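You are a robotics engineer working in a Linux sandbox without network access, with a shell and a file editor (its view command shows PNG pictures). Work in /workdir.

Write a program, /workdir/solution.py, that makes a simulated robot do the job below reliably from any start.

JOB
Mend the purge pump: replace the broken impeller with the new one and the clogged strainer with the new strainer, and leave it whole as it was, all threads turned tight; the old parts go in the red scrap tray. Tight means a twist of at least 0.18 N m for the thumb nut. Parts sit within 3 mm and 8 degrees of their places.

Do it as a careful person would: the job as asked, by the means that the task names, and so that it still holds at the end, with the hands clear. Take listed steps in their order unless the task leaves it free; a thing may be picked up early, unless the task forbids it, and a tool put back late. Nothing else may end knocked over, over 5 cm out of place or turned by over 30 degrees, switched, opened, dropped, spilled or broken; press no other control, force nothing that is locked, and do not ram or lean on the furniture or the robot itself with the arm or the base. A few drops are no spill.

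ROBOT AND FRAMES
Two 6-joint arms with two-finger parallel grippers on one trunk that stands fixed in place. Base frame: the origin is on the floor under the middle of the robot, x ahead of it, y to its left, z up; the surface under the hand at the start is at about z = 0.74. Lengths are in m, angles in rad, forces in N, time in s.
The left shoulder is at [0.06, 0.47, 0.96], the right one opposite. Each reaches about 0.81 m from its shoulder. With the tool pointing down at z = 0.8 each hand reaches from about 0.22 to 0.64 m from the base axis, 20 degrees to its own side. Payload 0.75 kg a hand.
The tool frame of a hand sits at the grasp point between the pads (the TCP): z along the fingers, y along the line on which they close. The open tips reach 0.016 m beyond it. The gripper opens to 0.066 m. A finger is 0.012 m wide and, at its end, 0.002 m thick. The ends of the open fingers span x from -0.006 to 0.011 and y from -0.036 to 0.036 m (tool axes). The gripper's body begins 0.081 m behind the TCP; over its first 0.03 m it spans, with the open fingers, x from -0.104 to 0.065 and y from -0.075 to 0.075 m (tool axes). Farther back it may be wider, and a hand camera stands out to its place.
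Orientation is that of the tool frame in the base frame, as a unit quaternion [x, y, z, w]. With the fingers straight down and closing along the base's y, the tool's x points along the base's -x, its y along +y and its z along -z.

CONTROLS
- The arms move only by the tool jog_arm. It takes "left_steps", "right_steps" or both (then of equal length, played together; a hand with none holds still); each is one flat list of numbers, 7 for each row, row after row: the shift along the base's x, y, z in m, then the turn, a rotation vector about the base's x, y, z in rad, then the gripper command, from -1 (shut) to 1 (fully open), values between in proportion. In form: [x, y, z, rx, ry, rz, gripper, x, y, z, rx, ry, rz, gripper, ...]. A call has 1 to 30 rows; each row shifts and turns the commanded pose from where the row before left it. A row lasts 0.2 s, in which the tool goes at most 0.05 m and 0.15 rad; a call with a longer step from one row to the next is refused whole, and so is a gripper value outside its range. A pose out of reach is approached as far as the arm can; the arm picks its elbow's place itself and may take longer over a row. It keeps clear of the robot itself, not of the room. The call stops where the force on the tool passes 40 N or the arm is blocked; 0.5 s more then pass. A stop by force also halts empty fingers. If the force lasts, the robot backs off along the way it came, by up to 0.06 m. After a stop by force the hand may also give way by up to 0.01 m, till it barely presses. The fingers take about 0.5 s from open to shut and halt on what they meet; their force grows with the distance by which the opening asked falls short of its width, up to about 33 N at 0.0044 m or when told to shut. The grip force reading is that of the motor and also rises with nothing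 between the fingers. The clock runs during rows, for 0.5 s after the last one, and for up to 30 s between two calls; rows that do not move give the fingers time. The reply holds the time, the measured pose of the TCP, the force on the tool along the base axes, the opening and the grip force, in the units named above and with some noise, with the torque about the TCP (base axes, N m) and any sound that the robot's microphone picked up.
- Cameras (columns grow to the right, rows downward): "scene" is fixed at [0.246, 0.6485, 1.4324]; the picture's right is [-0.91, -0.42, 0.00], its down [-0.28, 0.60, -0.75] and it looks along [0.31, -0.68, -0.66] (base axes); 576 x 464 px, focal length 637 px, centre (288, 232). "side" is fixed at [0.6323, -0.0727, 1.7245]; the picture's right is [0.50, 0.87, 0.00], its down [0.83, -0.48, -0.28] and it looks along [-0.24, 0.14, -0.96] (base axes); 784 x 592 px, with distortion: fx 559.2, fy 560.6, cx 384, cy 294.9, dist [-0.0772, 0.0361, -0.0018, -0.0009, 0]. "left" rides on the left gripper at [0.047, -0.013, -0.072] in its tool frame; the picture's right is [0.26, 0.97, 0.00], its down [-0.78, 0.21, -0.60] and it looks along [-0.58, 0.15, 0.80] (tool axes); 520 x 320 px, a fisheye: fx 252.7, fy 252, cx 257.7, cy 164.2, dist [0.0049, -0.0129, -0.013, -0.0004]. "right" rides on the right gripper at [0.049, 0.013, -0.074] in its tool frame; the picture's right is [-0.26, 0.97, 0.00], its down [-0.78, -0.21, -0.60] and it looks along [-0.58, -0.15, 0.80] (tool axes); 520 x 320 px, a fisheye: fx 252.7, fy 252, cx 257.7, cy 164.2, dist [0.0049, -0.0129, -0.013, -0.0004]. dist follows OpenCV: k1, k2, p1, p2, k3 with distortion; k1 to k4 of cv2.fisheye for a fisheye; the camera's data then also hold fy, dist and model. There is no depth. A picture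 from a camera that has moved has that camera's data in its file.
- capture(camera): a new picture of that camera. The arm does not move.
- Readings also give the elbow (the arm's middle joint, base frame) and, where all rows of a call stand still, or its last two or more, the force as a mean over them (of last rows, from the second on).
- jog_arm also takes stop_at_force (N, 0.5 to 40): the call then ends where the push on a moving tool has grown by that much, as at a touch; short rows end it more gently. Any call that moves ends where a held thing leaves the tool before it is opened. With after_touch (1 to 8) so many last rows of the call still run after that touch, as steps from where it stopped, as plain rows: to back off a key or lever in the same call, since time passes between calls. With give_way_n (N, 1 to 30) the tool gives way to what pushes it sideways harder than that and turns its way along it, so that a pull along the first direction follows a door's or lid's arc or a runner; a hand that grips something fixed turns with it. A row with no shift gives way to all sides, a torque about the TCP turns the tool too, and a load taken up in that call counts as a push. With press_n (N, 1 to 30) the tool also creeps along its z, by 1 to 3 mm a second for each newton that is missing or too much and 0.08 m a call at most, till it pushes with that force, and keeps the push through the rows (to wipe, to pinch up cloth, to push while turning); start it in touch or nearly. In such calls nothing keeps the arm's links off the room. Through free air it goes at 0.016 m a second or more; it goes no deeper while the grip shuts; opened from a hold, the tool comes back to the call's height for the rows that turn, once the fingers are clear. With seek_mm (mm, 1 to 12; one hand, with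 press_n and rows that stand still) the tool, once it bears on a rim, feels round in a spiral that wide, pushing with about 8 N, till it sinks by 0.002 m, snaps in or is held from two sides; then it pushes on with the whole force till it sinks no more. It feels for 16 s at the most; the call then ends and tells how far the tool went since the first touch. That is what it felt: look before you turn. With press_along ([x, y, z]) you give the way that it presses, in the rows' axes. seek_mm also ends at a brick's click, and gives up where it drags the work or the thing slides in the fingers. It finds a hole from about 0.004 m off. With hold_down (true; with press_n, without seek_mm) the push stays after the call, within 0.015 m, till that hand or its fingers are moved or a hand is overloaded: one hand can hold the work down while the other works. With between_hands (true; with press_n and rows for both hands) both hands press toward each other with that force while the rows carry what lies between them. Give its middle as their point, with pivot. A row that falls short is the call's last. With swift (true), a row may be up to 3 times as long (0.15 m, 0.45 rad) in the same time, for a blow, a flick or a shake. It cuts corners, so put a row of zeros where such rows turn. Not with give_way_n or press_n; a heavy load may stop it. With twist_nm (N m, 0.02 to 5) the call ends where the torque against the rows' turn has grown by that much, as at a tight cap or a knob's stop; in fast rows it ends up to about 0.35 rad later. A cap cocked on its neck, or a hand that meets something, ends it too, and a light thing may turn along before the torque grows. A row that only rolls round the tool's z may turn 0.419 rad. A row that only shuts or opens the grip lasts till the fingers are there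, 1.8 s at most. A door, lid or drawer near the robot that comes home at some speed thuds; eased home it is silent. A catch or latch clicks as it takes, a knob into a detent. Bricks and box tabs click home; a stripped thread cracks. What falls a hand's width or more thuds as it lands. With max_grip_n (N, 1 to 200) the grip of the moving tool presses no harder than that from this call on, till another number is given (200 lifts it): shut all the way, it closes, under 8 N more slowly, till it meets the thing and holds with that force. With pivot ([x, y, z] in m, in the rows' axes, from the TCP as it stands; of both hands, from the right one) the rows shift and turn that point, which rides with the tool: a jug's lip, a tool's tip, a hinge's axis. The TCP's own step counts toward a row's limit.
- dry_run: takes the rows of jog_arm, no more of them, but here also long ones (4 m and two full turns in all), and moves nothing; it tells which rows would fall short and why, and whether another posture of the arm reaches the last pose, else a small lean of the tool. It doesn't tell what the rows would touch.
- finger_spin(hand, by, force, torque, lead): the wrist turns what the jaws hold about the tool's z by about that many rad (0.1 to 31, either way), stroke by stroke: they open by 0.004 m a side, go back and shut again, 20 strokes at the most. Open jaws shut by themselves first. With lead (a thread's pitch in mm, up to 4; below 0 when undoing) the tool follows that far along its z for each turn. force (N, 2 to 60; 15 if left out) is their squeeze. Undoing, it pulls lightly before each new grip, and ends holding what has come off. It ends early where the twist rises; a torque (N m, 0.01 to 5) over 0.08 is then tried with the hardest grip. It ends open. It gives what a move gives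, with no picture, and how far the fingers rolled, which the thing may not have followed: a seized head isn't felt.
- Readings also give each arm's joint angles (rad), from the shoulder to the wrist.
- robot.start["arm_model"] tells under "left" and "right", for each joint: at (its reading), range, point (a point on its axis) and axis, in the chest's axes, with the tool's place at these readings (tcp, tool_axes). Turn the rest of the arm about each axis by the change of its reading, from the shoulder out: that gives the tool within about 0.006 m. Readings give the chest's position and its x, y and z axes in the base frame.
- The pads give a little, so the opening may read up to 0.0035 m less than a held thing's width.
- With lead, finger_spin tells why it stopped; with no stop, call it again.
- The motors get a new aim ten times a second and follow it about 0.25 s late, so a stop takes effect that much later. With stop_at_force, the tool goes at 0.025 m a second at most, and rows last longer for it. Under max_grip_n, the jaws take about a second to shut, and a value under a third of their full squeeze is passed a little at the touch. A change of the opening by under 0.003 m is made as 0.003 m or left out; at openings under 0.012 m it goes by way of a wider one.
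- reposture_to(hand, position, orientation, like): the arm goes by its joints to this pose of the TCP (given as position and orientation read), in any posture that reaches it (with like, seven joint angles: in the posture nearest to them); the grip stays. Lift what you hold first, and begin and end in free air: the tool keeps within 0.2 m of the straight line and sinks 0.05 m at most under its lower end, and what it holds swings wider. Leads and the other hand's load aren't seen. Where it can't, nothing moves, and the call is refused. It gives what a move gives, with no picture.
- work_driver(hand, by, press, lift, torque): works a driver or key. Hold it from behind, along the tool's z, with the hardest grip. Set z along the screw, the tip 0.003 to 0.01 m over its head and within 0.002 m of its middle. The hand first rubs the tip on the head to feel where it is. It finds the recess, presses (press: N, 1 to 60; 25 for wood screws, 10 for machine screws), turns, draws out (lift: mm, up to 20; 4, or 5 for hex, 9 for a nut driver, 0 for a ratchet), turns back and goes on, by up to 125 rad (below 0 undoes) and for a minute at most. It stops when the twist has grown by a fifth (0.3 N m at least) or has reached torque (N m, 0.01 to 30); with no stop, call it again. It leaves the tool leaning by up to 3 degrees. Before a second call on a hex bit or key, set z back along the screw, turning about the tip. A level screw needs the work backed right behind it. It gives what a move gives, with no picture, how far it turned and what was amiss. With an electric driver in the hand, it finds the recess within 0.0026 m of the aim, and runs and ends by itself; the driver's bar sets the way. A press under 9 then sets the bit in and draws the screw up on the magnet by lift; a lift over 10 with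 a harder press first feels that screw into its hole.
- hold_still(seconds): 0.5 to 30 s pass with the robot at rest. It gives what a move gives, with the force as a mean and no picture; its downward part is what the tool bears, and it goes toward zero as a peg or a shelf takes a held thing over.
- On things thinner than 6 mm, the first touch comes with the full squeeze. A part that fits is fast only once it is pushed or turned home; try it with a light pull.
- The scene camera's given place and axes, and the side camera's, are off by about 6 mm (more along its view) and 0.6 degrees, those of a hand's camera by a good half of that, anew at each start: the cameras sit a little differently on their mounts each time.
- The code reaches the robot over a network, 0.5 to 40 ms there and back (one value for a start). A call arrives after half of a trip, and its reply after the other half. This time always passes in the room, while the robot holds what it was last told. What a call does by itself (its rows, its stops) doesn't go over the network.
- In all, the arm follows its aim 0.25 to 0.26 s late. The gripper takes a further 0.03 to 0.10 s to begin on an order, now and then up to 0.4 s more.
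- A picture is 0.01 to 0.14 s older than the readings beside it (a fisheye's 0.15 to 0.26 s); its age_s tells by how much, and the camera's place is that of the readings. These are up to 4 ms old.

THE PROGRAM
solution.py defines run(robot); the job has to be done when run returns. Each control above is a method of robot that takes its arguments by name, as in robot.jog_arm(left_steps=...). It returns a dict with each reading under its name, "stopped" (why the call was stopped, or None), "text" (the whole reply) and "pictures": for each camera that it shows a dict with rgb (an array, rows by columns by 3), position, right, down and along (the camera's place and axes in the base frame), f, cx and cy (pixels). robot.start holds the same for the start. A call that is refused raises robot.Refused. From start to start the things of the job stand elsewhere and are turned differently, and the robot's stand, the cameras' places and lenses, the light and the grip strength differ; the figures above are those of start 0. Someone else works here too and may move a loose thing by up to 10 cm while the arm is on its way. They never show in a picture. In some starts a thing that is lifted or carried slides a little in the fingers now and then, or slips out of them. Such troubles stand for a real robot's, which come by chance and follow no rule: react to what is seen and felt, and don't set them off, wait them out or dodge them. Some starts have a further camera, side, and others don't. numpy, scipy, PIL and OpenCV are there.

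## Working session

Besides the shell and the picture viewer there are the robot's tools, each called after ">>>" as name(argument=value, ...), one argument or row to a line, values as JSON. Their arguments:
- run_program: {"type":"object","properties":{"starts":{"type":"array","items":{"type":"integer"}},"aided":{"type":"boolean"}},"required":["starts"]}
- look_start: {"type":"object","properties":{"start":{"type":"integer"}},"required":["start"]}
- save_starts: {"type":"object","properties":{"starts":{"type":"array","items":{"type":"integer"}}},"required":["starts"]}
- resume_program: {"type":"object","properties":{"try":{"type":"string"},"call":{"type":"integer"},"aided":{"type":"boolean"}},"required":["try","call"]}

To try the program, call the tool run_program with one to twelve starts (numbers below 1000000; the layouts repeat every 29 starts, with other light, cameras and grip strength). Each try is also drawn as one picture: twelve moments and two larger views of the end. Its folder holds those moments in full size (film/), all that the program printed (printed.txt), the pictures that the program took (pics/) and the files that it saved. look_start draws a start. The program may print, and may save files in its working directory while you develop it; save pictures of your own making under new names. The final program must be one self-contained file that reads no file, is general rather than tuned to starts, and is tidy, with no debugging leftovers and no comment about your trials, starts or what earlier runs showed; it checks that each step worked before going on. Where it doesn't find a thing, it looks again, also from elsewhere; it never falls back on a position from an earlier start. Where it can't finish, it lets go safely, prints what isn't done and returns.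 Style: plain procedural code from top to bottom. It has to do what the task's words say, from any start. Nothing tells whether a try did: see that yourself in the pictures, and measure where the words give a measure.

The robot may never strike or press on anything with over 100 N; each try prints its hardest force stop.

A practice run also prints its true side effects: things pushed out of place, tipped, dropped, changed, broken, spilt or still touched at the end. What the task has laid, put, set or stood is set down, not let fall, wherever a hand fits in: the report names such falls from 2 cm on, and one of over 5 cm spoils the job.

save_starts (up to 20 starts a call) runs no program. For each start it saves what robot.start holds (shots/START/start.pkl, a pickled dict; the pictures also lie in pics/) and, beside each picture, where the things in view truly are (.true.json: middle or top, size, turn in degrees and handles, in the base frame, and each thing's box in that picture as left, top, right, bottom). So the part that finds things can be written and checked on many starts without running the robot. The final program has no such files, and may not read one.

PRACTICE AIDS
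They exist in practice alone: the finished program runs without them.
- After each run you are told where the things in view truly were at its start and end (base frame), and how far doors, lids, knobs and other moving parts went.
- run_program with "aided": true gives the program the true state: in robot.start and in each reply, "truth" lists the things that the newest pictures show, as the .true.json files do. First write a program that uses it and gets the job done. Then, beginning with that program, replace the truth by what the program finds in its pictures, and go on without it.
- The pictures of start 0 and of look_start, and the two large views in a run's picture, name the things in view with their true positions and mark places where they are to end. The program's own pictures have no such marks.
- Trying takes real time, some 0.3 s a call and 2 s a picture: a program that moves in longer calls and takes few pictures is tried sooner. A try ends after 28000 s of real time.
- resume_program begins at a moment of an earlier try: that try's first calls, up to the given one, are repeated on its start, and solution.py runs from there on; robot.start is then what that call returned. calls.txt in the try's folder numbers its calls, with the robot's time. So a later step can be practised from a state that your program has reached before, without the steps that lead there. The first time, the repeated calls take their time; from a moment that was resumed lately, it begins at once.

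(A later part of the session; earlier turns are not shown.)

```bash
cd /workdir; sed -n '/MARK open/,$p' runs/014_start20/out.txt | grep -v "press\|MARK\|File\|\^" | cut -c1-120 | awk 'NR<32 || NR>200 {print; next} {a[NR]=$0} END{for(i=NR-30;i<=NR-8;i++) print a[i]}'; echo; sed -n '/MARK open/,$p' runs/014_start3/out.txt | grep fit| cut -c1-120
```

```text
   fit 238 find 0.79 d 1.1 -1.0 -1.3 | -1 -2 13 at 491.1 -224.0 747.7
   fit 240 find 0.80 d -1.4 0.5 -0.7 | -1 -1 2 at 489.7 -223.5 746.9
   fit 243 find 0.80 d 1.1 0.1 1.9 | -1 0 0 at 490.8 -223.4 748.8
   fit 246 see_held 0.79 d -0.3 0.1 -1.1 | 2 -3 1 at 488.6 -221.2 756.2
   fit 249 see_held 0.85 d 0.0 0.1 -0.1 | 1 3 0 at 451.7 -19.4 865.0
   fit 249 see_pump 0.78 d 1.5 -0.4 0.8 | -10 -3 -13 at 414.0 6.1 749.8
   fit 251 see_held 0.84 d 0.0 -0.0 -0.0 | 0 -1 0 at 413.9 -20.0 842.7
   fit 251 see_pump 0.76 d 0.3 0.6 -0.6 | -2 -3 8 at 413.6 8.8 748.4
  256 hover foot -2.1 1.8 28.4 tilt -14.3 6.0 yaw 4 defl 0 -11 24 0 -17 -7 w 34.4 Fz -2.2 M 0.01
   fit 259 see_held 0.85 d -0.3 0.6 0.6 | 35 3 9 at 416.0 -18.4 836.0
   fit 259 see_pump 0.74 d -0.7 0.4 -0.8 | -2 0 8 at 412.3 9.1 748.2
  259 seen foot -1.2 2.6 21.7 tilt -0.4 23.9 yaw 13 defl 1 17 17 5 -5 -7 w 34.7 Fz 7.6 M 0.1
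   fit 261 see_held 0.84 d 0.0 -0.0 -0.0 | 1 0 1 at 414.2 -18.2 844.7
   fit 261 see_pump 0.67 d 1.2 0.2 1.0 | 0 -1 -1 at 413.8 9.3 750.0
  266 hover foot -2.9 2.8 32.8 tilt -22.1 14.1 yaw 1 defl 0 -2 21 4 -15 -5 w 34.7 Fz -1.9 M -0.01
   fit 269 see_held 0.85 d -0.1 0.4 0.4 | 21 0 2 at 416.4 -16.3 838.7
   fit 269 see_pump 0.74 d -0.5 0.3 -0.4 | -1 0 3 at 412.8 9.6 748.6
  269 seen foot -2.9 2.7 24.1 tilt -20.0 33.0 yaw -4 defl 0 13 26 1 -5 -2 w 34.7 Fz 5.7 M 0.07
   fit 271 see_held 0.83 d -0.0 0.0 -0.0 | 1 0 0 at 415.6 -18.6 843.9
   fit 271 see_pump 0.73 d 0.4 -0.1 0.2 | -1 -1 0 at 413.4 9.4 749.2
  276 hover foot -4.6 4.0 36.3 tilt -11.4 -4.2 yaw 4 defl 0 -20 33 1 -19 -7 w 34.7 Fz -3.5 M -0.03
   fit 279 see_held 0.85 d -0.2 0.4 0.4 | 21 5 2 at 417.0 -14.2 839.6
   fit 279 see_pump 0.75 d -0.5 0.9 0.1 | 0 -1 2 at 412.7 10.5 749.1
  279 seen foot -4.2 3.5 24.4 tilt -22.3 23.3 yaw -1 defl 0 6 45 -5 -12 -3 w 34.7 Fz 6.1 M 0.08
   fit 281 see_held 0.84 d 0.0 -0.0 -0.0 | 1 0 0 at 414.9 -18.3 844.6
   fit 281 see_pump 0.76 d -0.1 -0.4 0.0 | -1 -1 1 at 412.8 9.7 749.0
  286 hover foot -1.7 1.4 25.2 tilt -12.2 9.8 yaw -1 defl 0 -20 31 1 -19 -7 w 34.7 Fz -3.1 M -0.01
   fit 289 see_held 0.86 d -0.0 0.1 0.1 | 5 0 2 at 416.7 -15.1 838.7
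   fit 289 see_pump 0.77 d 0.1 -0.2 -0.5 | -1 -2 2 at 412.9 9.7 748.5
  289 seen foot -3.9 3.0 24.2 tilt -20.8 17.4 yaw 1 defl -1 9 38 4 -10 -7 w 35.0 Fz 6.2 M 0.1
   fit 291 see_held 0.84 d -0.0 -0.0 -0.0 | 0 1 0 at 416.0 -17.2 847.7
   fit 301 see_pump 0.78 d 0.5 -0.4 0.7 | -2 -2 -1 at 413.5 9.4 749.7
  306 hover foot -0.6 0.6 35.0 tilt -6.1 4.6 yaw -7 defl 0 -24 34 0 -26 -9 w 35.0 Fz -2.6 M -0.04
   fit 309 see_held 0.82 d -0.1 0.2 0.2 | 10 1 7 at 417.5 -17.8 838.7
   fit 309 see_pump 0.78 d 0.4 -0.1 -0.2 | 0 -2 0 at 413.7 9.7 748.8
  309 seen foot -1.3 2.9 24.0 tilt -21.5 20.0 yaw 12 defl 2 7 39 5 -14 -7 w 35.3 Fz 6.5 M 0.15
   fit 311 see_held 0.81 d 0.0 -0.0 -0.0 | 0 0 0 at 415.2 -18.5 847.6
   fit 311 see_pump 0.77 d -0.4 -0.2 -0.7 | -2 0 0 at 413.0 9.5 748.3
  316 hover foot -4.7 4.3 32.5 tilt -19.0 16.7 yaw 9 defl 0 -19 52 0 -31 -13 w 35.3 Fz -2.5 M 0.02
   fit 319 see_held 0.79 d 0.1 0.6 -0.7 | 50 2 9 at 418.3 -15.3 836.5
   fit 319 see_pump 0.76 d 0.2 -0.3 -0.5 | -2 -1 0 at 413.4 9.3 748.5
  319 seen foot -4.0 3.9 21.9 tilt 4.1 29.4 yaw 7 defl -1 9 35 7 -2 0 w 35.6 Fz 11.6 M -0.1
   fit 321 see_held 0.78 d -0.0 -0.1 -0.1 | 1 2 0 at 415.5 -18.8 838.1
   fit 321 see_pump 0.50 d -3.0 1.2 -1.2 | 2 0 5 at 410.2 10.7 747.8
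  326 hover foot -4.5 1.9 34.2 tilt -15.0 9.5 yaw -11 defl 0 -33 88 2 -39 -4 w 34.7 Fz 1.6 M -0.04
  ! 328 None ['right hand out of reach, approached as far as the arm can: row 1 (row 1: joint 2 at its end (1 is at the 
   fit 329 see_held 0.77 d -2.1 0.2 -1.0 | 13 185 -96 at 411.3 -12.6 838.5
   fit 329 see_pump 0.73 d 2.1 0.8 0.3 | -1 -3 -2 at 413.5 10.7 749.3
  329 seen foot -5.8 -2.9 23.1 tilt 4.7 201.4 yaw -108 defl 0 19 30 -5 8 -6 w 35.3 Fz 7.4 M 0.08
   fit 331 see_held 0.81 d -0.2 -0.0 -0.0 | 0 7 -1 at 411.0 -14.5 844.4
   fit 331 see_pump 0.78 d 0.7 -0.6 -0.3 | -3 -3 -1 at 413.2 9.9 748.7
  ! 332 None ["right hand out of reach, approached as far as the arm can: row 9 (row 9: the arm would meet the robot's b
  ! 333 None ['right hand out of reach, approached as far as the arm can: row 10 (row 10: joint 2 at its end (1 is at th
  ! 334 None ["right hand out of reach, approached as far as the arm can: row 9 (row 9: the arm would meet the robot's b

   fit 222 find 0.83 d 1.5 -0.4 0.1 | 0 -1 1 at 301.5 -193.4 749.1
   fit 224 find 0.77 d -0.1 0.5 -0.2 | 1 -2 1 at 301.4 -192.9 748.8
   fit 228 find 0.79 d -0.2 -0.2 -0.4 | 0 -1 0 at 301.2 -193.1 748.4
   fit 231 see_held 0.76 d 0.4 0.1 0.7 | 2 -4 0 at 301.1 -193.2 760.2
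  File "/workdir/runs/014_start3/P.py", line 912, in fit_in
```

```bash
cd /workdir; sed -n '/MARK shut/,$p' runs/014_start27/out.txt | grep -v "fit\|MARK" | sed 's/tilt.*yaw 0//; s/ w 2[0-9.]* / /; s/ w 3[0-9.]* / /; s/defl [-0-9]* [-0-9]* [-0-9]* [-0-9]* [-0-9]* /d5 /; s/Fz [-0-9.]* //; s/  */ /g' | tr '\n' ';' | sed 's/; true/ true/g' | tr ';' '\n' | cut -c1-120
```

```text
 301 hover foot 0.5 0.4 20.6 d5 7 M 0.06
 302 press foot 0.7 0.2 4.7 d5 7 M -0.01
 303 press foot 0.7 0.2 4.9 d5 4 M 0.05
 304 seen foot 1.1 -0.2 4.6 d5 4 M 0.05
 305 first foot 0.2 3.7 2.3 d5 -29 M 0.1
 309 nut tip 62.8 12.2 83.9 d5 -7 M 0.11 rise 6.0 seen 3.4 true 399 -95 838 y-17 t0
 314 stroke tip 64.9 0.9 89.5 d5 -4 M 0.08
 317 stroke tip 65.8 0.1 88.9 d5 2 M 0.0
 320 stroke tip 66.0 0.4 88.3 d5 3 M 0.0
 323 nut tip 65.8 0.6 88.2 d5 8 M 0.0 rise 3.8 seen 3.9 true 399 -94 837 y32 t0
 325 stroke tip 65.3 1.1 89.9 d5 -4 M 0.08
 328 stroke tip 64.9 1.5 90.0 d5 3 M 0.0
 331 stroke tip 64.6 0.9 89.4 d5 3 M 0.01
 334 nut tip 65.4 1.1 88.6 d5 8 M 0.03 rise 3.0 seen 3.2 true 399 -93 837 y99 t0
 340 stroke tip 65.2 1.4 82.9 d5 0 M -0.01
 343 stroke tip 65.0 0.9 83.5 d5 -5 M 0.04
 346 stroke tip 65.0 0.9 84.0 d5 -3 M 0.06
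 349 nut tip 65.7 0.7 82.7 d5 5 M 0.02 rise 2.3 seen 2.4 true 399 -93 836 y161 t0
 352 stroke tip 65.6 1.4 85.4 d5 2 M 0.03
 355 stroke tip 65.8 1.2 85.4 d5 -1 M 0.06
 358 stroke tip 65.5 1.5 85.4 d5 2 M 0.05
 361 nut tip 66.1 1.0 84.3 d5 6 M 0.0 rise 1.5 seen 1.7 true 399 -93 835 y-149 t0
 364 stroke tip 65.7 1.2 86.5 d5 -1 M 0.07
 367 stroke tip 65.1 1.8 86.5 d5 5 M 0.08
 384 nut tip 66.3 0.7 84.9 d5 9 M -0.03 rise 0.7 seen 1.0 true 400 -92 834 y-97 t0
 428 nut tip 66.1 0.9 84.7 d5 14 M 0.02 rise 0.0 seen 0.3 true 400 -92 833 y-45 t0
 468 met tip 64.7 1.4 85.0 d5 -12 M 0.18 0.344
 469 tight d5 -15 M 0.26 0.307
 471 tight d5 -5 M 0.23 0.257 -91 832 y36 t0 402 -25 793 y-91 t0
 472 tight d5 -8 M 0.06 0.22
 474 tight d5 -4 M 0.16 0.176 -91 832 y35 t0 402 -25 793 y-91 t0
 475 tight d5 -13 M 0.21 0.145
 477 tight d5 -21 M 0.24 0.113 -91 832 y35 t0 402 -25 793 y-91 t0
 478 tight d5 -27 M 0.28 0.079
 480 tight d5 -25 M 0.3 0.037 -91 832 y33 t0 402 -25 793 y-91 t0
 481 tight d5 -26 M 0.39 -0.002
 483 tight d5 -28 M 0.42 -0.04 -91 832 y30 t0 402 -25 793 y-91 t0
 487 nut tip 66.2 0.6 85.6 d5 6 M -0.07 rise 0.0 seen 0.2
 513 hover foot 0.3 -0.1 20.5 d5 1 M 0.01
 514 press foot 0.4 0.0 10.5 d5 2 M 0.0
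 515 press foot 0.4 -0.0 5.8 d5 2 M 0.0
 516 press foot 0.6 0.2 5.2 d5 0 M -0.03
 517 seen foot 0.2 -0.0 6.6 d5 0 M -0.03
 518 first foot 0.9 1.5 5.8 d5 -7 M 0.02
 522 nut tip -68.0 2.4 85.3 d5 10 M -0.01 rise 6.0 seen 6.1 true 404 41 838 y-29 t0
 528 stroke tip -69.0 -0.7 84.8 d5 -8 M 0.06
 531 stroke tip -66.8 -4.0 86.0 d5 -6 M 0.0
 534 stroke tip -67.1 -3.2 87.1 d5 -9 M 0.01
 537 nut tip -65.4 1.9 88.6 d5 0 M 0.0 rise 5.1 seen 5.3 true 400 43 837 y22 t0
 543 stroke tip -68.1 -0.8 85.3 d5 -8 M 0.03
 546 stroke tip -67.8 -1.3 85.2 d5 -7 M 0.06
 549 stroke tip -68.0 -1.4 86.3 d5 -6 M 0.06
 552 nut tip -67.0 1.6 86.6 d5 -2 M 0.03 rise 4.4 seen 4.5 true 398 44 836 y80 t0
 558 stroke tip -66.3 -0.0 88.3 d5 -6 M 0.03
 561 stroke tip -66.6 0.3 88.2 d5 -7 M -0.01
 564 stroke tip -67.6 0.4 87.1 d5 -6 M 0.09
 567 nut tip -65.7 1.1 89.2 d5 -1 M -0.02 rise 3.5 seen 3.7 true 397 45 836 y132 t0
 570 stroke tip -67.6 1.6 86.2 d5 -5 M 0.02
 573 stroke tip -67.3 0.1 85.7 d5 -9 M 0.06
 576 stroke tip -66.8 0.4 86.8 d5 -6 M -0.03
 579 nut tip -66.1 1.1 86.9 d5 3 M -0.01 rise 2.7 seen 2.8 true 396 46 835 y-178 t0
 583 stroke tip -66.3 1.8 84.5 d5 -5 M -0.02
 586 stroke tip -69.0 0.8 82.8 d5 -12 M 0.04
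 589 stroke tip -67.4 -0.0 83.9 d5 -7 M 0.0
 592 nut tip -64.9 1.7 85.2 d5 4 M 0.02 rise 1.9 seen 2.0 true 395 47 834 y-126 t0
 596 stroke tip -67.1 1.3 83.6 d5 -7 M 0.04
 599 stroke tip -67.0 1.3 84.6 d5 -13 M 0.02
 602 stroke tip -67.5 1.2 84.6 d5 -9 M 0.01
 605 nut tip -66.8 0.4 84.9 d5 8 M 0.0 rise 1.1 seen 1.1 true 394 49 833 y-76 t0
 613 met tip -67.1 0.5 84.6 d5 -13 M 0.03 -0.775
 614 tight d5 -4 M 0.01 -0.824
 616 tight d5 -4 M 0.0 -0.864 9 833 y-141 t0 397 -17 793 y-88 t0
 617 tight d5 -4 M 0.02 -0.904
 619 tight d5 -11 M -0.01 -0.937 9 833 y-146 t0 397 -17 793 y-88 t0
 620 tight d5 -7 M -0.01 -0.981
 622 tight d5 -12 M 0.05 -1.016 9 833 y-150 t0 397 -17 793 y-88 t0
 623 tight d5 -9 M 0.06 -1.059
 625 tight d5 -7 M 0.03 -1.101 9 833 y-155 t0 397 -17 793 y-88 t0
 626 tight d5 -7 M 0.03 -1.141
 628 tight d5 -8 M 0.01 -1.18 9 833 y-160 t0 397 -17 793 y-88 t0
 629 tight d5 -5 M 0.02 -1.223
 631 tight d5 -6 M 0.0 -1.262 9 833 y-165 t0 396 -17 793 y-87 t0
 632 tight d5 -8 M 0.01 -1.3
 634 tight d5 -4 M 0.04 -1.344 9 833 y-169 t0 396 -17 793 y-87 t0
 635 tight d5 -2 M 0.0 -1.386
 637 tight d5 -7 M -0.02 -1.421 9 833 y-174 t0 396 -17 793 y-87 t0
 638 tight d5 -5 M 0.02 -1.463
 640 tight d5 -7 M -0.01 -1.501 9 833 y-178 t0 396 -17 793 y-87 t0
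 641 tight d5 -9 M 0.01 -1.539
 643 tight d5 -10 M 0.0 -1.578 49 833 y177 t0 396 -17 793 y-87 t0
 644 tight d5 -8 M 0.02 -1.62
 646 tight d5 -8 M 0.0 -1.66 49 833 y172 t0 396 -17 793 y-87 t0
 647 tight d5 -8 M 0.02 -1.7
 649 tight d5 -6 M 0.03 -1.742 49 833 y167 t0 396 -16 793 y-87 t0
 662 met tip -66.1 -2.6 86.7 d5 -14 M 0.1 -1.375
 663 tight d5 -19 M 0.12 -1.41
 665 tight d5 -20 M 0.2 -1.449 50 832 y68 t0 396 -16 793 y-87 t0
 666 tight d5 -25 M 0.17 -1.484
 668 tight d5 -24 M 0.22 -1.525 50 832 y64 t0 396 -16 793 y-87 t0
 669 tight d5 -25 M 0.26 -1.564
 671 tight d5 -30 M 0.25 -1.599 50 832 y60 t0 396 -16 793 y-87 t0
 672 tight d5 -30 M 0.17 -1.639
 674 tight d5 -39 M 0.37 -1.67 50 832 y56 t0 396 -16 793 y-87 t0
 675 tight d5 -40 M 0.36 -1.709
 677 tight d5 -45 M 0.38 -1.744 50 832 y52 t0 396 -16 793 y-87 t0
 681 nut tip -66.0 -0.7 85.7 d5 8 M -0.03 rise 0.8 seen 0.7
real 2702 cpu 27
```

```bash
cd /workdir; ls; ls src dev runs | head -100; wc -l src/* dev/* solution.py; cat src/a_head.py
```

```text
dev
pics
runs
shots
solution.py
src
start0
v
dev:
__pycache__
ba.py
fing.py
geo.py
idn.py
idn2.py
idn3.py
jl.py
kin.py
lg.py
m1.py
m2.py
mot.py
mot_old.py
o.sh
p1.pkl
p1.py
p2.pkl
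p2.py
p3.py
plot.py
probe_009.py
probe_nuts.py
sag.pkl
sag.py
shapes.py
vis.py
wrap.py

runs:
003_start0
004_start0
004_start10
004_start22
004_start4
005_start0
006_start0
006_start3
007_start0
007_start14
007_start19
007_start2
008_start0
008_start10
008_start22
008_start9
009_start0
009_start14
009_start3
010_start1
010_start11
010_start5
010_start6
010_start7
010_start8
011_start0
013_start0
014_start1
014_start10
014_start20
014_start27
014_start3
014_start6

src:
a_head.py
b_vision.py
c_look.py
e_skills.py
f_steps.py
      328 src/a_head.py
      378 src/b_vision.py
       40 src/c_look.py
      279 src/e_skills.py
       43 src/f_steps.py
        0 dev/__pycache__
       22 dev/ba.py
       52 dev/fing.py
       36 dev/geo.py
       28 dev/idn.py
       16 dev/idn2.py
       26 dev/idn3.py
       16 dev/jl.py
       33 dev/kin.py
        6 dev/lg.py
       15 dev/m1.py
       32 dev/m2.py
      138 dev/mot.py
      110 dev/mot_old.py
        1 dev/o.sh
   200037 dev/p1.pkl
       32 dev/p1.py
   199258 dev/p2.pkl
        5 dev/p2.py
       27 dev/p3.py
       15 dev/plot.py
       64 dev/probe_009.py
       71 dev/probe_nuts.py
      943 dev/sag.pkl
       29 dev/sag.py
       13 dev/shapes.py
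      200 dev/vis.py
       67 dev/wrap.py
       43 solution.py
   402403 total
"""Mend the purge pump: open it, swap the impeller and the strainer, and close it tight.

The arms are soft and their readings are some millimetres off, so every grasp and fit is
measured with the hand's own camera, by laying the outline of the thing over the picture.
Poses are 4 x 4 matrices. A thing's frame stands at its foot, with z up.
"""
from types import SimpleNamespace

import cv2
import numpy as np
from numpy.linalg import inv, norm
from scipy.optimize import least_squares
from scipy.spatial.transform import Rotation

HANDS = ("left", "right")
SIDE = {"left": 1, "right": -1}
JOINTS = [0, 1, 3, 4, 5, 6]     # the readings of the six joints that move
DOWN = np.diag([-1.0, 1.0, -1.0])
OPEN = 0.066                    # widest opening of a gripper
TIP = 0.016                     # from the TCP to the fingertips
WRIST = 0.2                     # from the wrist to the TCP
EASY_REACH = 0.545              # shoulder to wrist, seen from above, for steady work
FULL_REACH = 0.59               # shoulder to wrist at the most
BOARD = 0.749                   # height of the board that the things stand on
CARRY = BOARD + 0.135           # height of the fingertips on the way
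STUD = 0.066                    # from the middle of the pump to each stud
PITCH = 0.001
THREAD = 0.006                  # how far a nut rises till it is free
STROKE = 1.8                    # how far the fingers can turn a nut beside the domes

job = SimpleNamespace()         # the robot, its last reply and what is known of the things
arms = {}


class Trouble(Exception):
    """A step did not work."""


# ---------------------------------------------------------------- poses

def rot(vector):
    angle = norm(vector)
    if angle < 1e-12:
        return np.eye(3)
    x, y, z = np.asarray(vector) / angle
    cross = np.array([[0, -z, y], [z, 0, -x], [-y, x, 0]])
    return np.eye(3) + np.sin(angle) * cross + (1 - np.cos(angle)) * cross @ cross


def pose(axes, place):
    frame = np.eye(4)
    frame[:3, :3], frame[:3, 3] = axes, place
    return frame


def level(x, y, z, yaw=0.0):
    return pose(rot([0, 0, yaw]), [x, y, z])


def nudge(change):
    return pose(rot(change[3:]), change[:3])


def raised(frame, height):
    return level(0, 0, height) @ frame


def apply(frame, points):
    return np.asarray(points, float) @ frame[:3, :3].T + frame[:3, 3]


def gap(goal, frame):
    """The shift and the turn that take the frame to the goal."""
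    turn = Rotation.from_matrix(goal[:3, :3] @ frame[:3, :3].T).as_rotvec()
    return np.r_[goal[:3, 3] - frame[:3, 3], turn]


def square(axes):
    return Rotation.from_matrix(axes).as_matrix()


def wrap(angle, period=2 * np.pi):
    return (angle + period / 2) % period - period / 2


def yaw_of(frame):
    return np.arctan2(-frame[0, 1], frame[1, 1])


def tilt_of(frame):
    return np.arccos(np.clip(frame[2, 2], -1, 1))


def tips_at(place, yaw, lean=0.0, inset=0.0):
    """The tool with its fingertips at a place; it leans back from the way that yaw points."""
    return pose(rot([0, 0, yaw]) @ rot([0, -lean, 0]) @ DOWN, place) @ level(-inset, 0, -TIP)


# ---------------------------------------------------------------- the arms' geometry

def arm_model(start, hand):
    given, chest = start["arm_model"][hand], np.array(start["chest position"])
    tcp = pose(square(np.array(given["tool_axes"]).T), given["tcp"] + chest)
    point, axis = np.array(given["point"])[JOINTS] + chest, np.array(given["axis"])[JOINTS]
    axis /= norm(axis, axis=1)[:, None]
    sign = np.r_[np.ones(5), -np.sign(axis[5] @ tcp[:3, 2])]    # a positive roll unscrews
    point[5], axis[5] = tcp[:3, 3], -tcp[:3, 2]
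    return SimpleNamespace(tcp=tcp, point=point, axis=axis, sign=sign,
                           at=np.array(given["at"])[JOINTS] * sign)


def forward(hand, angles):
    """The tool's pose and the Jacobian at these joint angles."""
    model, frame, points, axes = arms[hand].model, np.eye(4), [], []
    for point, axis, angle in zip(model.point, model.axis, angles - model.at):
        points.append(apply(frame, point))
        axes.append(frame[:3, :3] @ axis)
        turn = rot(axis * angle)
        frame = frame @ pose(turn, point - turn @ point)
    frame = frame @ model.tcp
    return frame, np.vstack([np.cross(axes, frame[:3, 3] - points).T, np.transpose(axes)])


def inverse(hand, goal, angles):
    for _ in range(40):
        frame, jacobian = forward(hand, angles)
        miss = gap(goal, frame)
        if np.abs(miss).max() < 1e-7:
            break
        change = np.linalg.solve(jacobian.T @ jacobian + 1e-7 * np.eye(6), jacobian.T @ miss)
        angles = angles + change * min(1, 0.3 / np.abs(change).max())
    return angles


def joints(hand):
    return np.array(job.reply[hand + "_joint angles"])[JOINTS] * arms[hand].model.sign


def width(hand):
    return job.reply[hand + "_width"]


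def errors(hand):
    """What is known of the errors of the six joint readings and of the camera's mount."""
    return job.state[12 * HANDS.index(hand):][:12]


def true_forward(hand, angles):
    return forward(hand, angles + errors(hand)[:6])


def tool(hand):
    return true_forward(hand, joints(hand))[0]


def mount(hand):
    return nudge(errors(hand)[6:]) @ arms[hand].mount


def pump():
    return level(job.state[24], job.state[25], BOARD, job.state[26])


def learn(slopes, miss, noise):
    """A Kalman step on the errors of both arms and the place of the pump."""
    gain = job.doubt @ slopes.T @ inv(slopes @ job.doubt @ slopes.T + np.diag(np.square(noise)))
    job.state = job.state + gain @ miss
    job.doubt = job.doubt - gain @ slopes @ job.doubt


def shoulder(hand):
    return arms[hand].model.point[1]


def reach(hand, place):
    return norm(np.asarray(place)[..., :2] - shoulder(hand)[:2], axis=-1)


def outward(hand, place):
    return np.arctan2(place[1] - shoulder(hand)[1], place[0] - shoulder(hand)[0])


def lean_for(hand, place, yaw):
    """The least lean of the tool that keeps the wrist within easy reach."""
    for lean in np.arange(0, 0.7, 0.02):
        wrist = apply(tips_at(place, yaw, lean), [0, 0, -WRIST])
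        if reach(hand, wrist) < EASY_REACH + 0.14 * max(0, lean - 0.45):
            break
    return lean


def within_reach(hand, goal):
    """The goal, drawn level towards the shoulder as far as the arm's length asks."""
    wrist = apply(goal, [0, 0, -WRIST]) - shoulder(hand)
    excess = max(0, 1 - np.sqrt(FULL_REACH ** 2 - wrist[2] ** 2) / norm(wrist[:2]))
    return level(*(-excess * wrist[:2]), 0) @ goal


# ---------------------------------------------------------------- moving

def send(hand, aims, **options):
    """Jog through joint aims; a plain number among them is a new opening of the fingers."""
    arm, rows = arms[hand], []
    for aim in aims:
        if np.isscalar(aim):
            arm.opening, aim = aim, arm.aim
        start = forward(hand, arm.aim)[0]
        if np.array_equal(aim[:5], arm.aim[:5]):
            change = np.r_[0, 0, 0, start[:3, 2] * (arm.aim[5] - aim[5])]
            count = int(norm(change) / 0.415) + 1
        else:
            change = gap(forward(hand, aim)[0], start)
            count = int(max(norm(change[:3]) / 0.049, norm(change[3:]) / 0.149)) + 1
        rows += [[*(change / count), 2 * arm.opening / OPEN - 1]] * count
        arm.aim = aim
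    for first in range(0, len(rows), 30):
        steps = {hand + "_steps": np.ravel(rows[first:first + 30]).tolist()}
        job.reply = job.robot.jog_arm(**steps, **options)
        if job.reply["stopped"]:
            arm.aim = joints(hand)
            if not options:
                raise Trouble(f"the {hand} arm stopped: {job.reply['stopped']}")
            break


def aim_for(hand, angles, way=0):
    """The aim that holds these angles against the sag, or drives them one way against friction."""
    frame, jacobian = forward(hand, angles)
    tool_lever = np.cross(jacobian[3:].T, frame[:3, 2])[:, 2]
    arm_lever = jacobian[2] - WRIST * tool_lever
    sag = arm_lever * [0, 0.0414, 0.0204, 0, 0, 0] + tool_lever * [0, 0, 0, 0.005, 0.005, 0]
    play = np.array([0.0021, 0.0024 - 0.0243 * arm_lever[1], 0.0056, 0.0021, 0.0024, 0.0014])
    return angles + sag + way * play


def follow(hand, path, press=False):
    """Drive the joints along a path; then ease off, unless the hand is to keep pressing."""
    way, aims = np.zeros(6), []
    for before, angles in zip([joints(hand)] + path, path):
        way = np.where(np.abs(angles - before) > 3e-4, np.sign(angles - before), way)
        aims.append(aim_for(hand, angles, way))
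    send(hand, aims + aims[-1:] + ([] if press else [aim_for(hand, path[-1])]))


def move(hand, *goals, speed=0.15, opening=None):
    """Take the tool through these poses on straight lines."""
    if opening is not None:
        arms[hand].opening = opening
    offset, start, path = errors(hand)[:6], tool(hand), [joints(hand)]
    for goal in goals:
        goal = within_reach(hand, goal)
        change, first = gap(goal, start), len(path)
        count = int(max(norm(change[:3]) / (0.2 * speed), norm(change[3:]) / 0.12)) + 1
        for share in np.arange(1, count + 1) / count:
            frame = pose(rot(change[3:] * share) @ start[:3, :3], start[:3, 3] + change[:3] * share)
            path.append(inverse(hand, within_reach(hand, frame), path[-1] + offset) - offset)
        rolls = np.linspace(path[first - 1][5], wrap(path[-1][5]), count + 1)[1:]
        for angles, roll in zip(path[first:], rolls):
            angles[5] = roll
        start = goal
    follow(hand, path[1:])


def tip_state(hand, angles):
    """Pose and Jacobian of the point between the fingertips."""
    frame, jacobian = true_forward(hand, angles)
    jacobian[:3] += np.cross(jacobian[3:].T, TIP * frame[:3, 2]).T
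    return frame @ level(0, 0, TIP), jacobian


def creep(hand, goal, press=False, speed=0.02):
    """A short way by shoulder and wrist alone; friction keeps the other joints still."""
    angles, path = joints(hand), []
    start, end = apply(tool(hand), [0, 0, TIP]), apply(goal, [0, 0, TIP])
    for place in np.linspace(start, end, int(norm(end - start) / (0.2 * speed)) + 2)[1:]:
        angles = angles.copy()
        for _ in range(2):
            frame, jacobian = tip_state(hand, angles)
            angles[[1, 3, 4]] += np.linalg.solve(jacobian[:3, [1, 3, 4]], place - frame[:3, 3])
        path.append(angles)
    follow(hand, path, press)


def settle(hand, goal, across=0.001, height=0.002, tilt=0.03, yaw=0.03, tries=5):
    """Correct the tool's pose till the fingertips are that near to where the goal has them."""
    extra = np.zeros(6)
    for attempt in range(tries):
        angles = joints(hand)
        frame, jacobian = tip_state(hand, angles)
        miss = gap(goal @ level(0, 0, TIP), frame)
        if norm(miss[3:5]) > tilt and attempt < tries - 2:
            rows, used = range(6), range(6)
        elif abs(miss[2]) > height:
            rows, used = [0, 1, 2, 5], [1, 3, 4, 5]
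        elif norm(miss[:2]) > across or abs(miss[5]) > yaw:
            rows, used = [0, 1, 5], [3, 4, 5]
        else:
            return
        change = np.zeros(6)
        change[used] = np.linalg.solve(jacobian[np.ix_(rows, used)], miss[rows])
        change[np.abs(change) < 0.0015] = 0
        follow(hand, [angles + change + extra * ((change + extra) * change > 0)])
        extra += 0.35 * (angles + change - joints(hand)) * (change != 0)


def relax(hand):
    send(hand, [aim_for(hand, joints(hand))])


def rolled(hand, roll):
    return np.r_[arms[hand].aim[:5], roll]


def overhead(frame):
    return raised(frame, max(0, CARRY - apply(frame, [0, 0, TIP])[2]))


def travel(hand, goal, opening=None):
    """Up, over everything on the board, and down to the goal."""
    if overhead(tool(hand))[2, 3] > tool(hand)[2, 3] + 0.01:
        move(hand, overhead(tool(hand)), speed=0.1)
    move(hand, overhead(goal), overhead(goal), goal, opening=opening)


def park(hand):
    travel(hand, tips_at([0.28, 0.42 * SIDE[hand], 0.98], 0))

wc: dev/__pycache__: Is a directory
```

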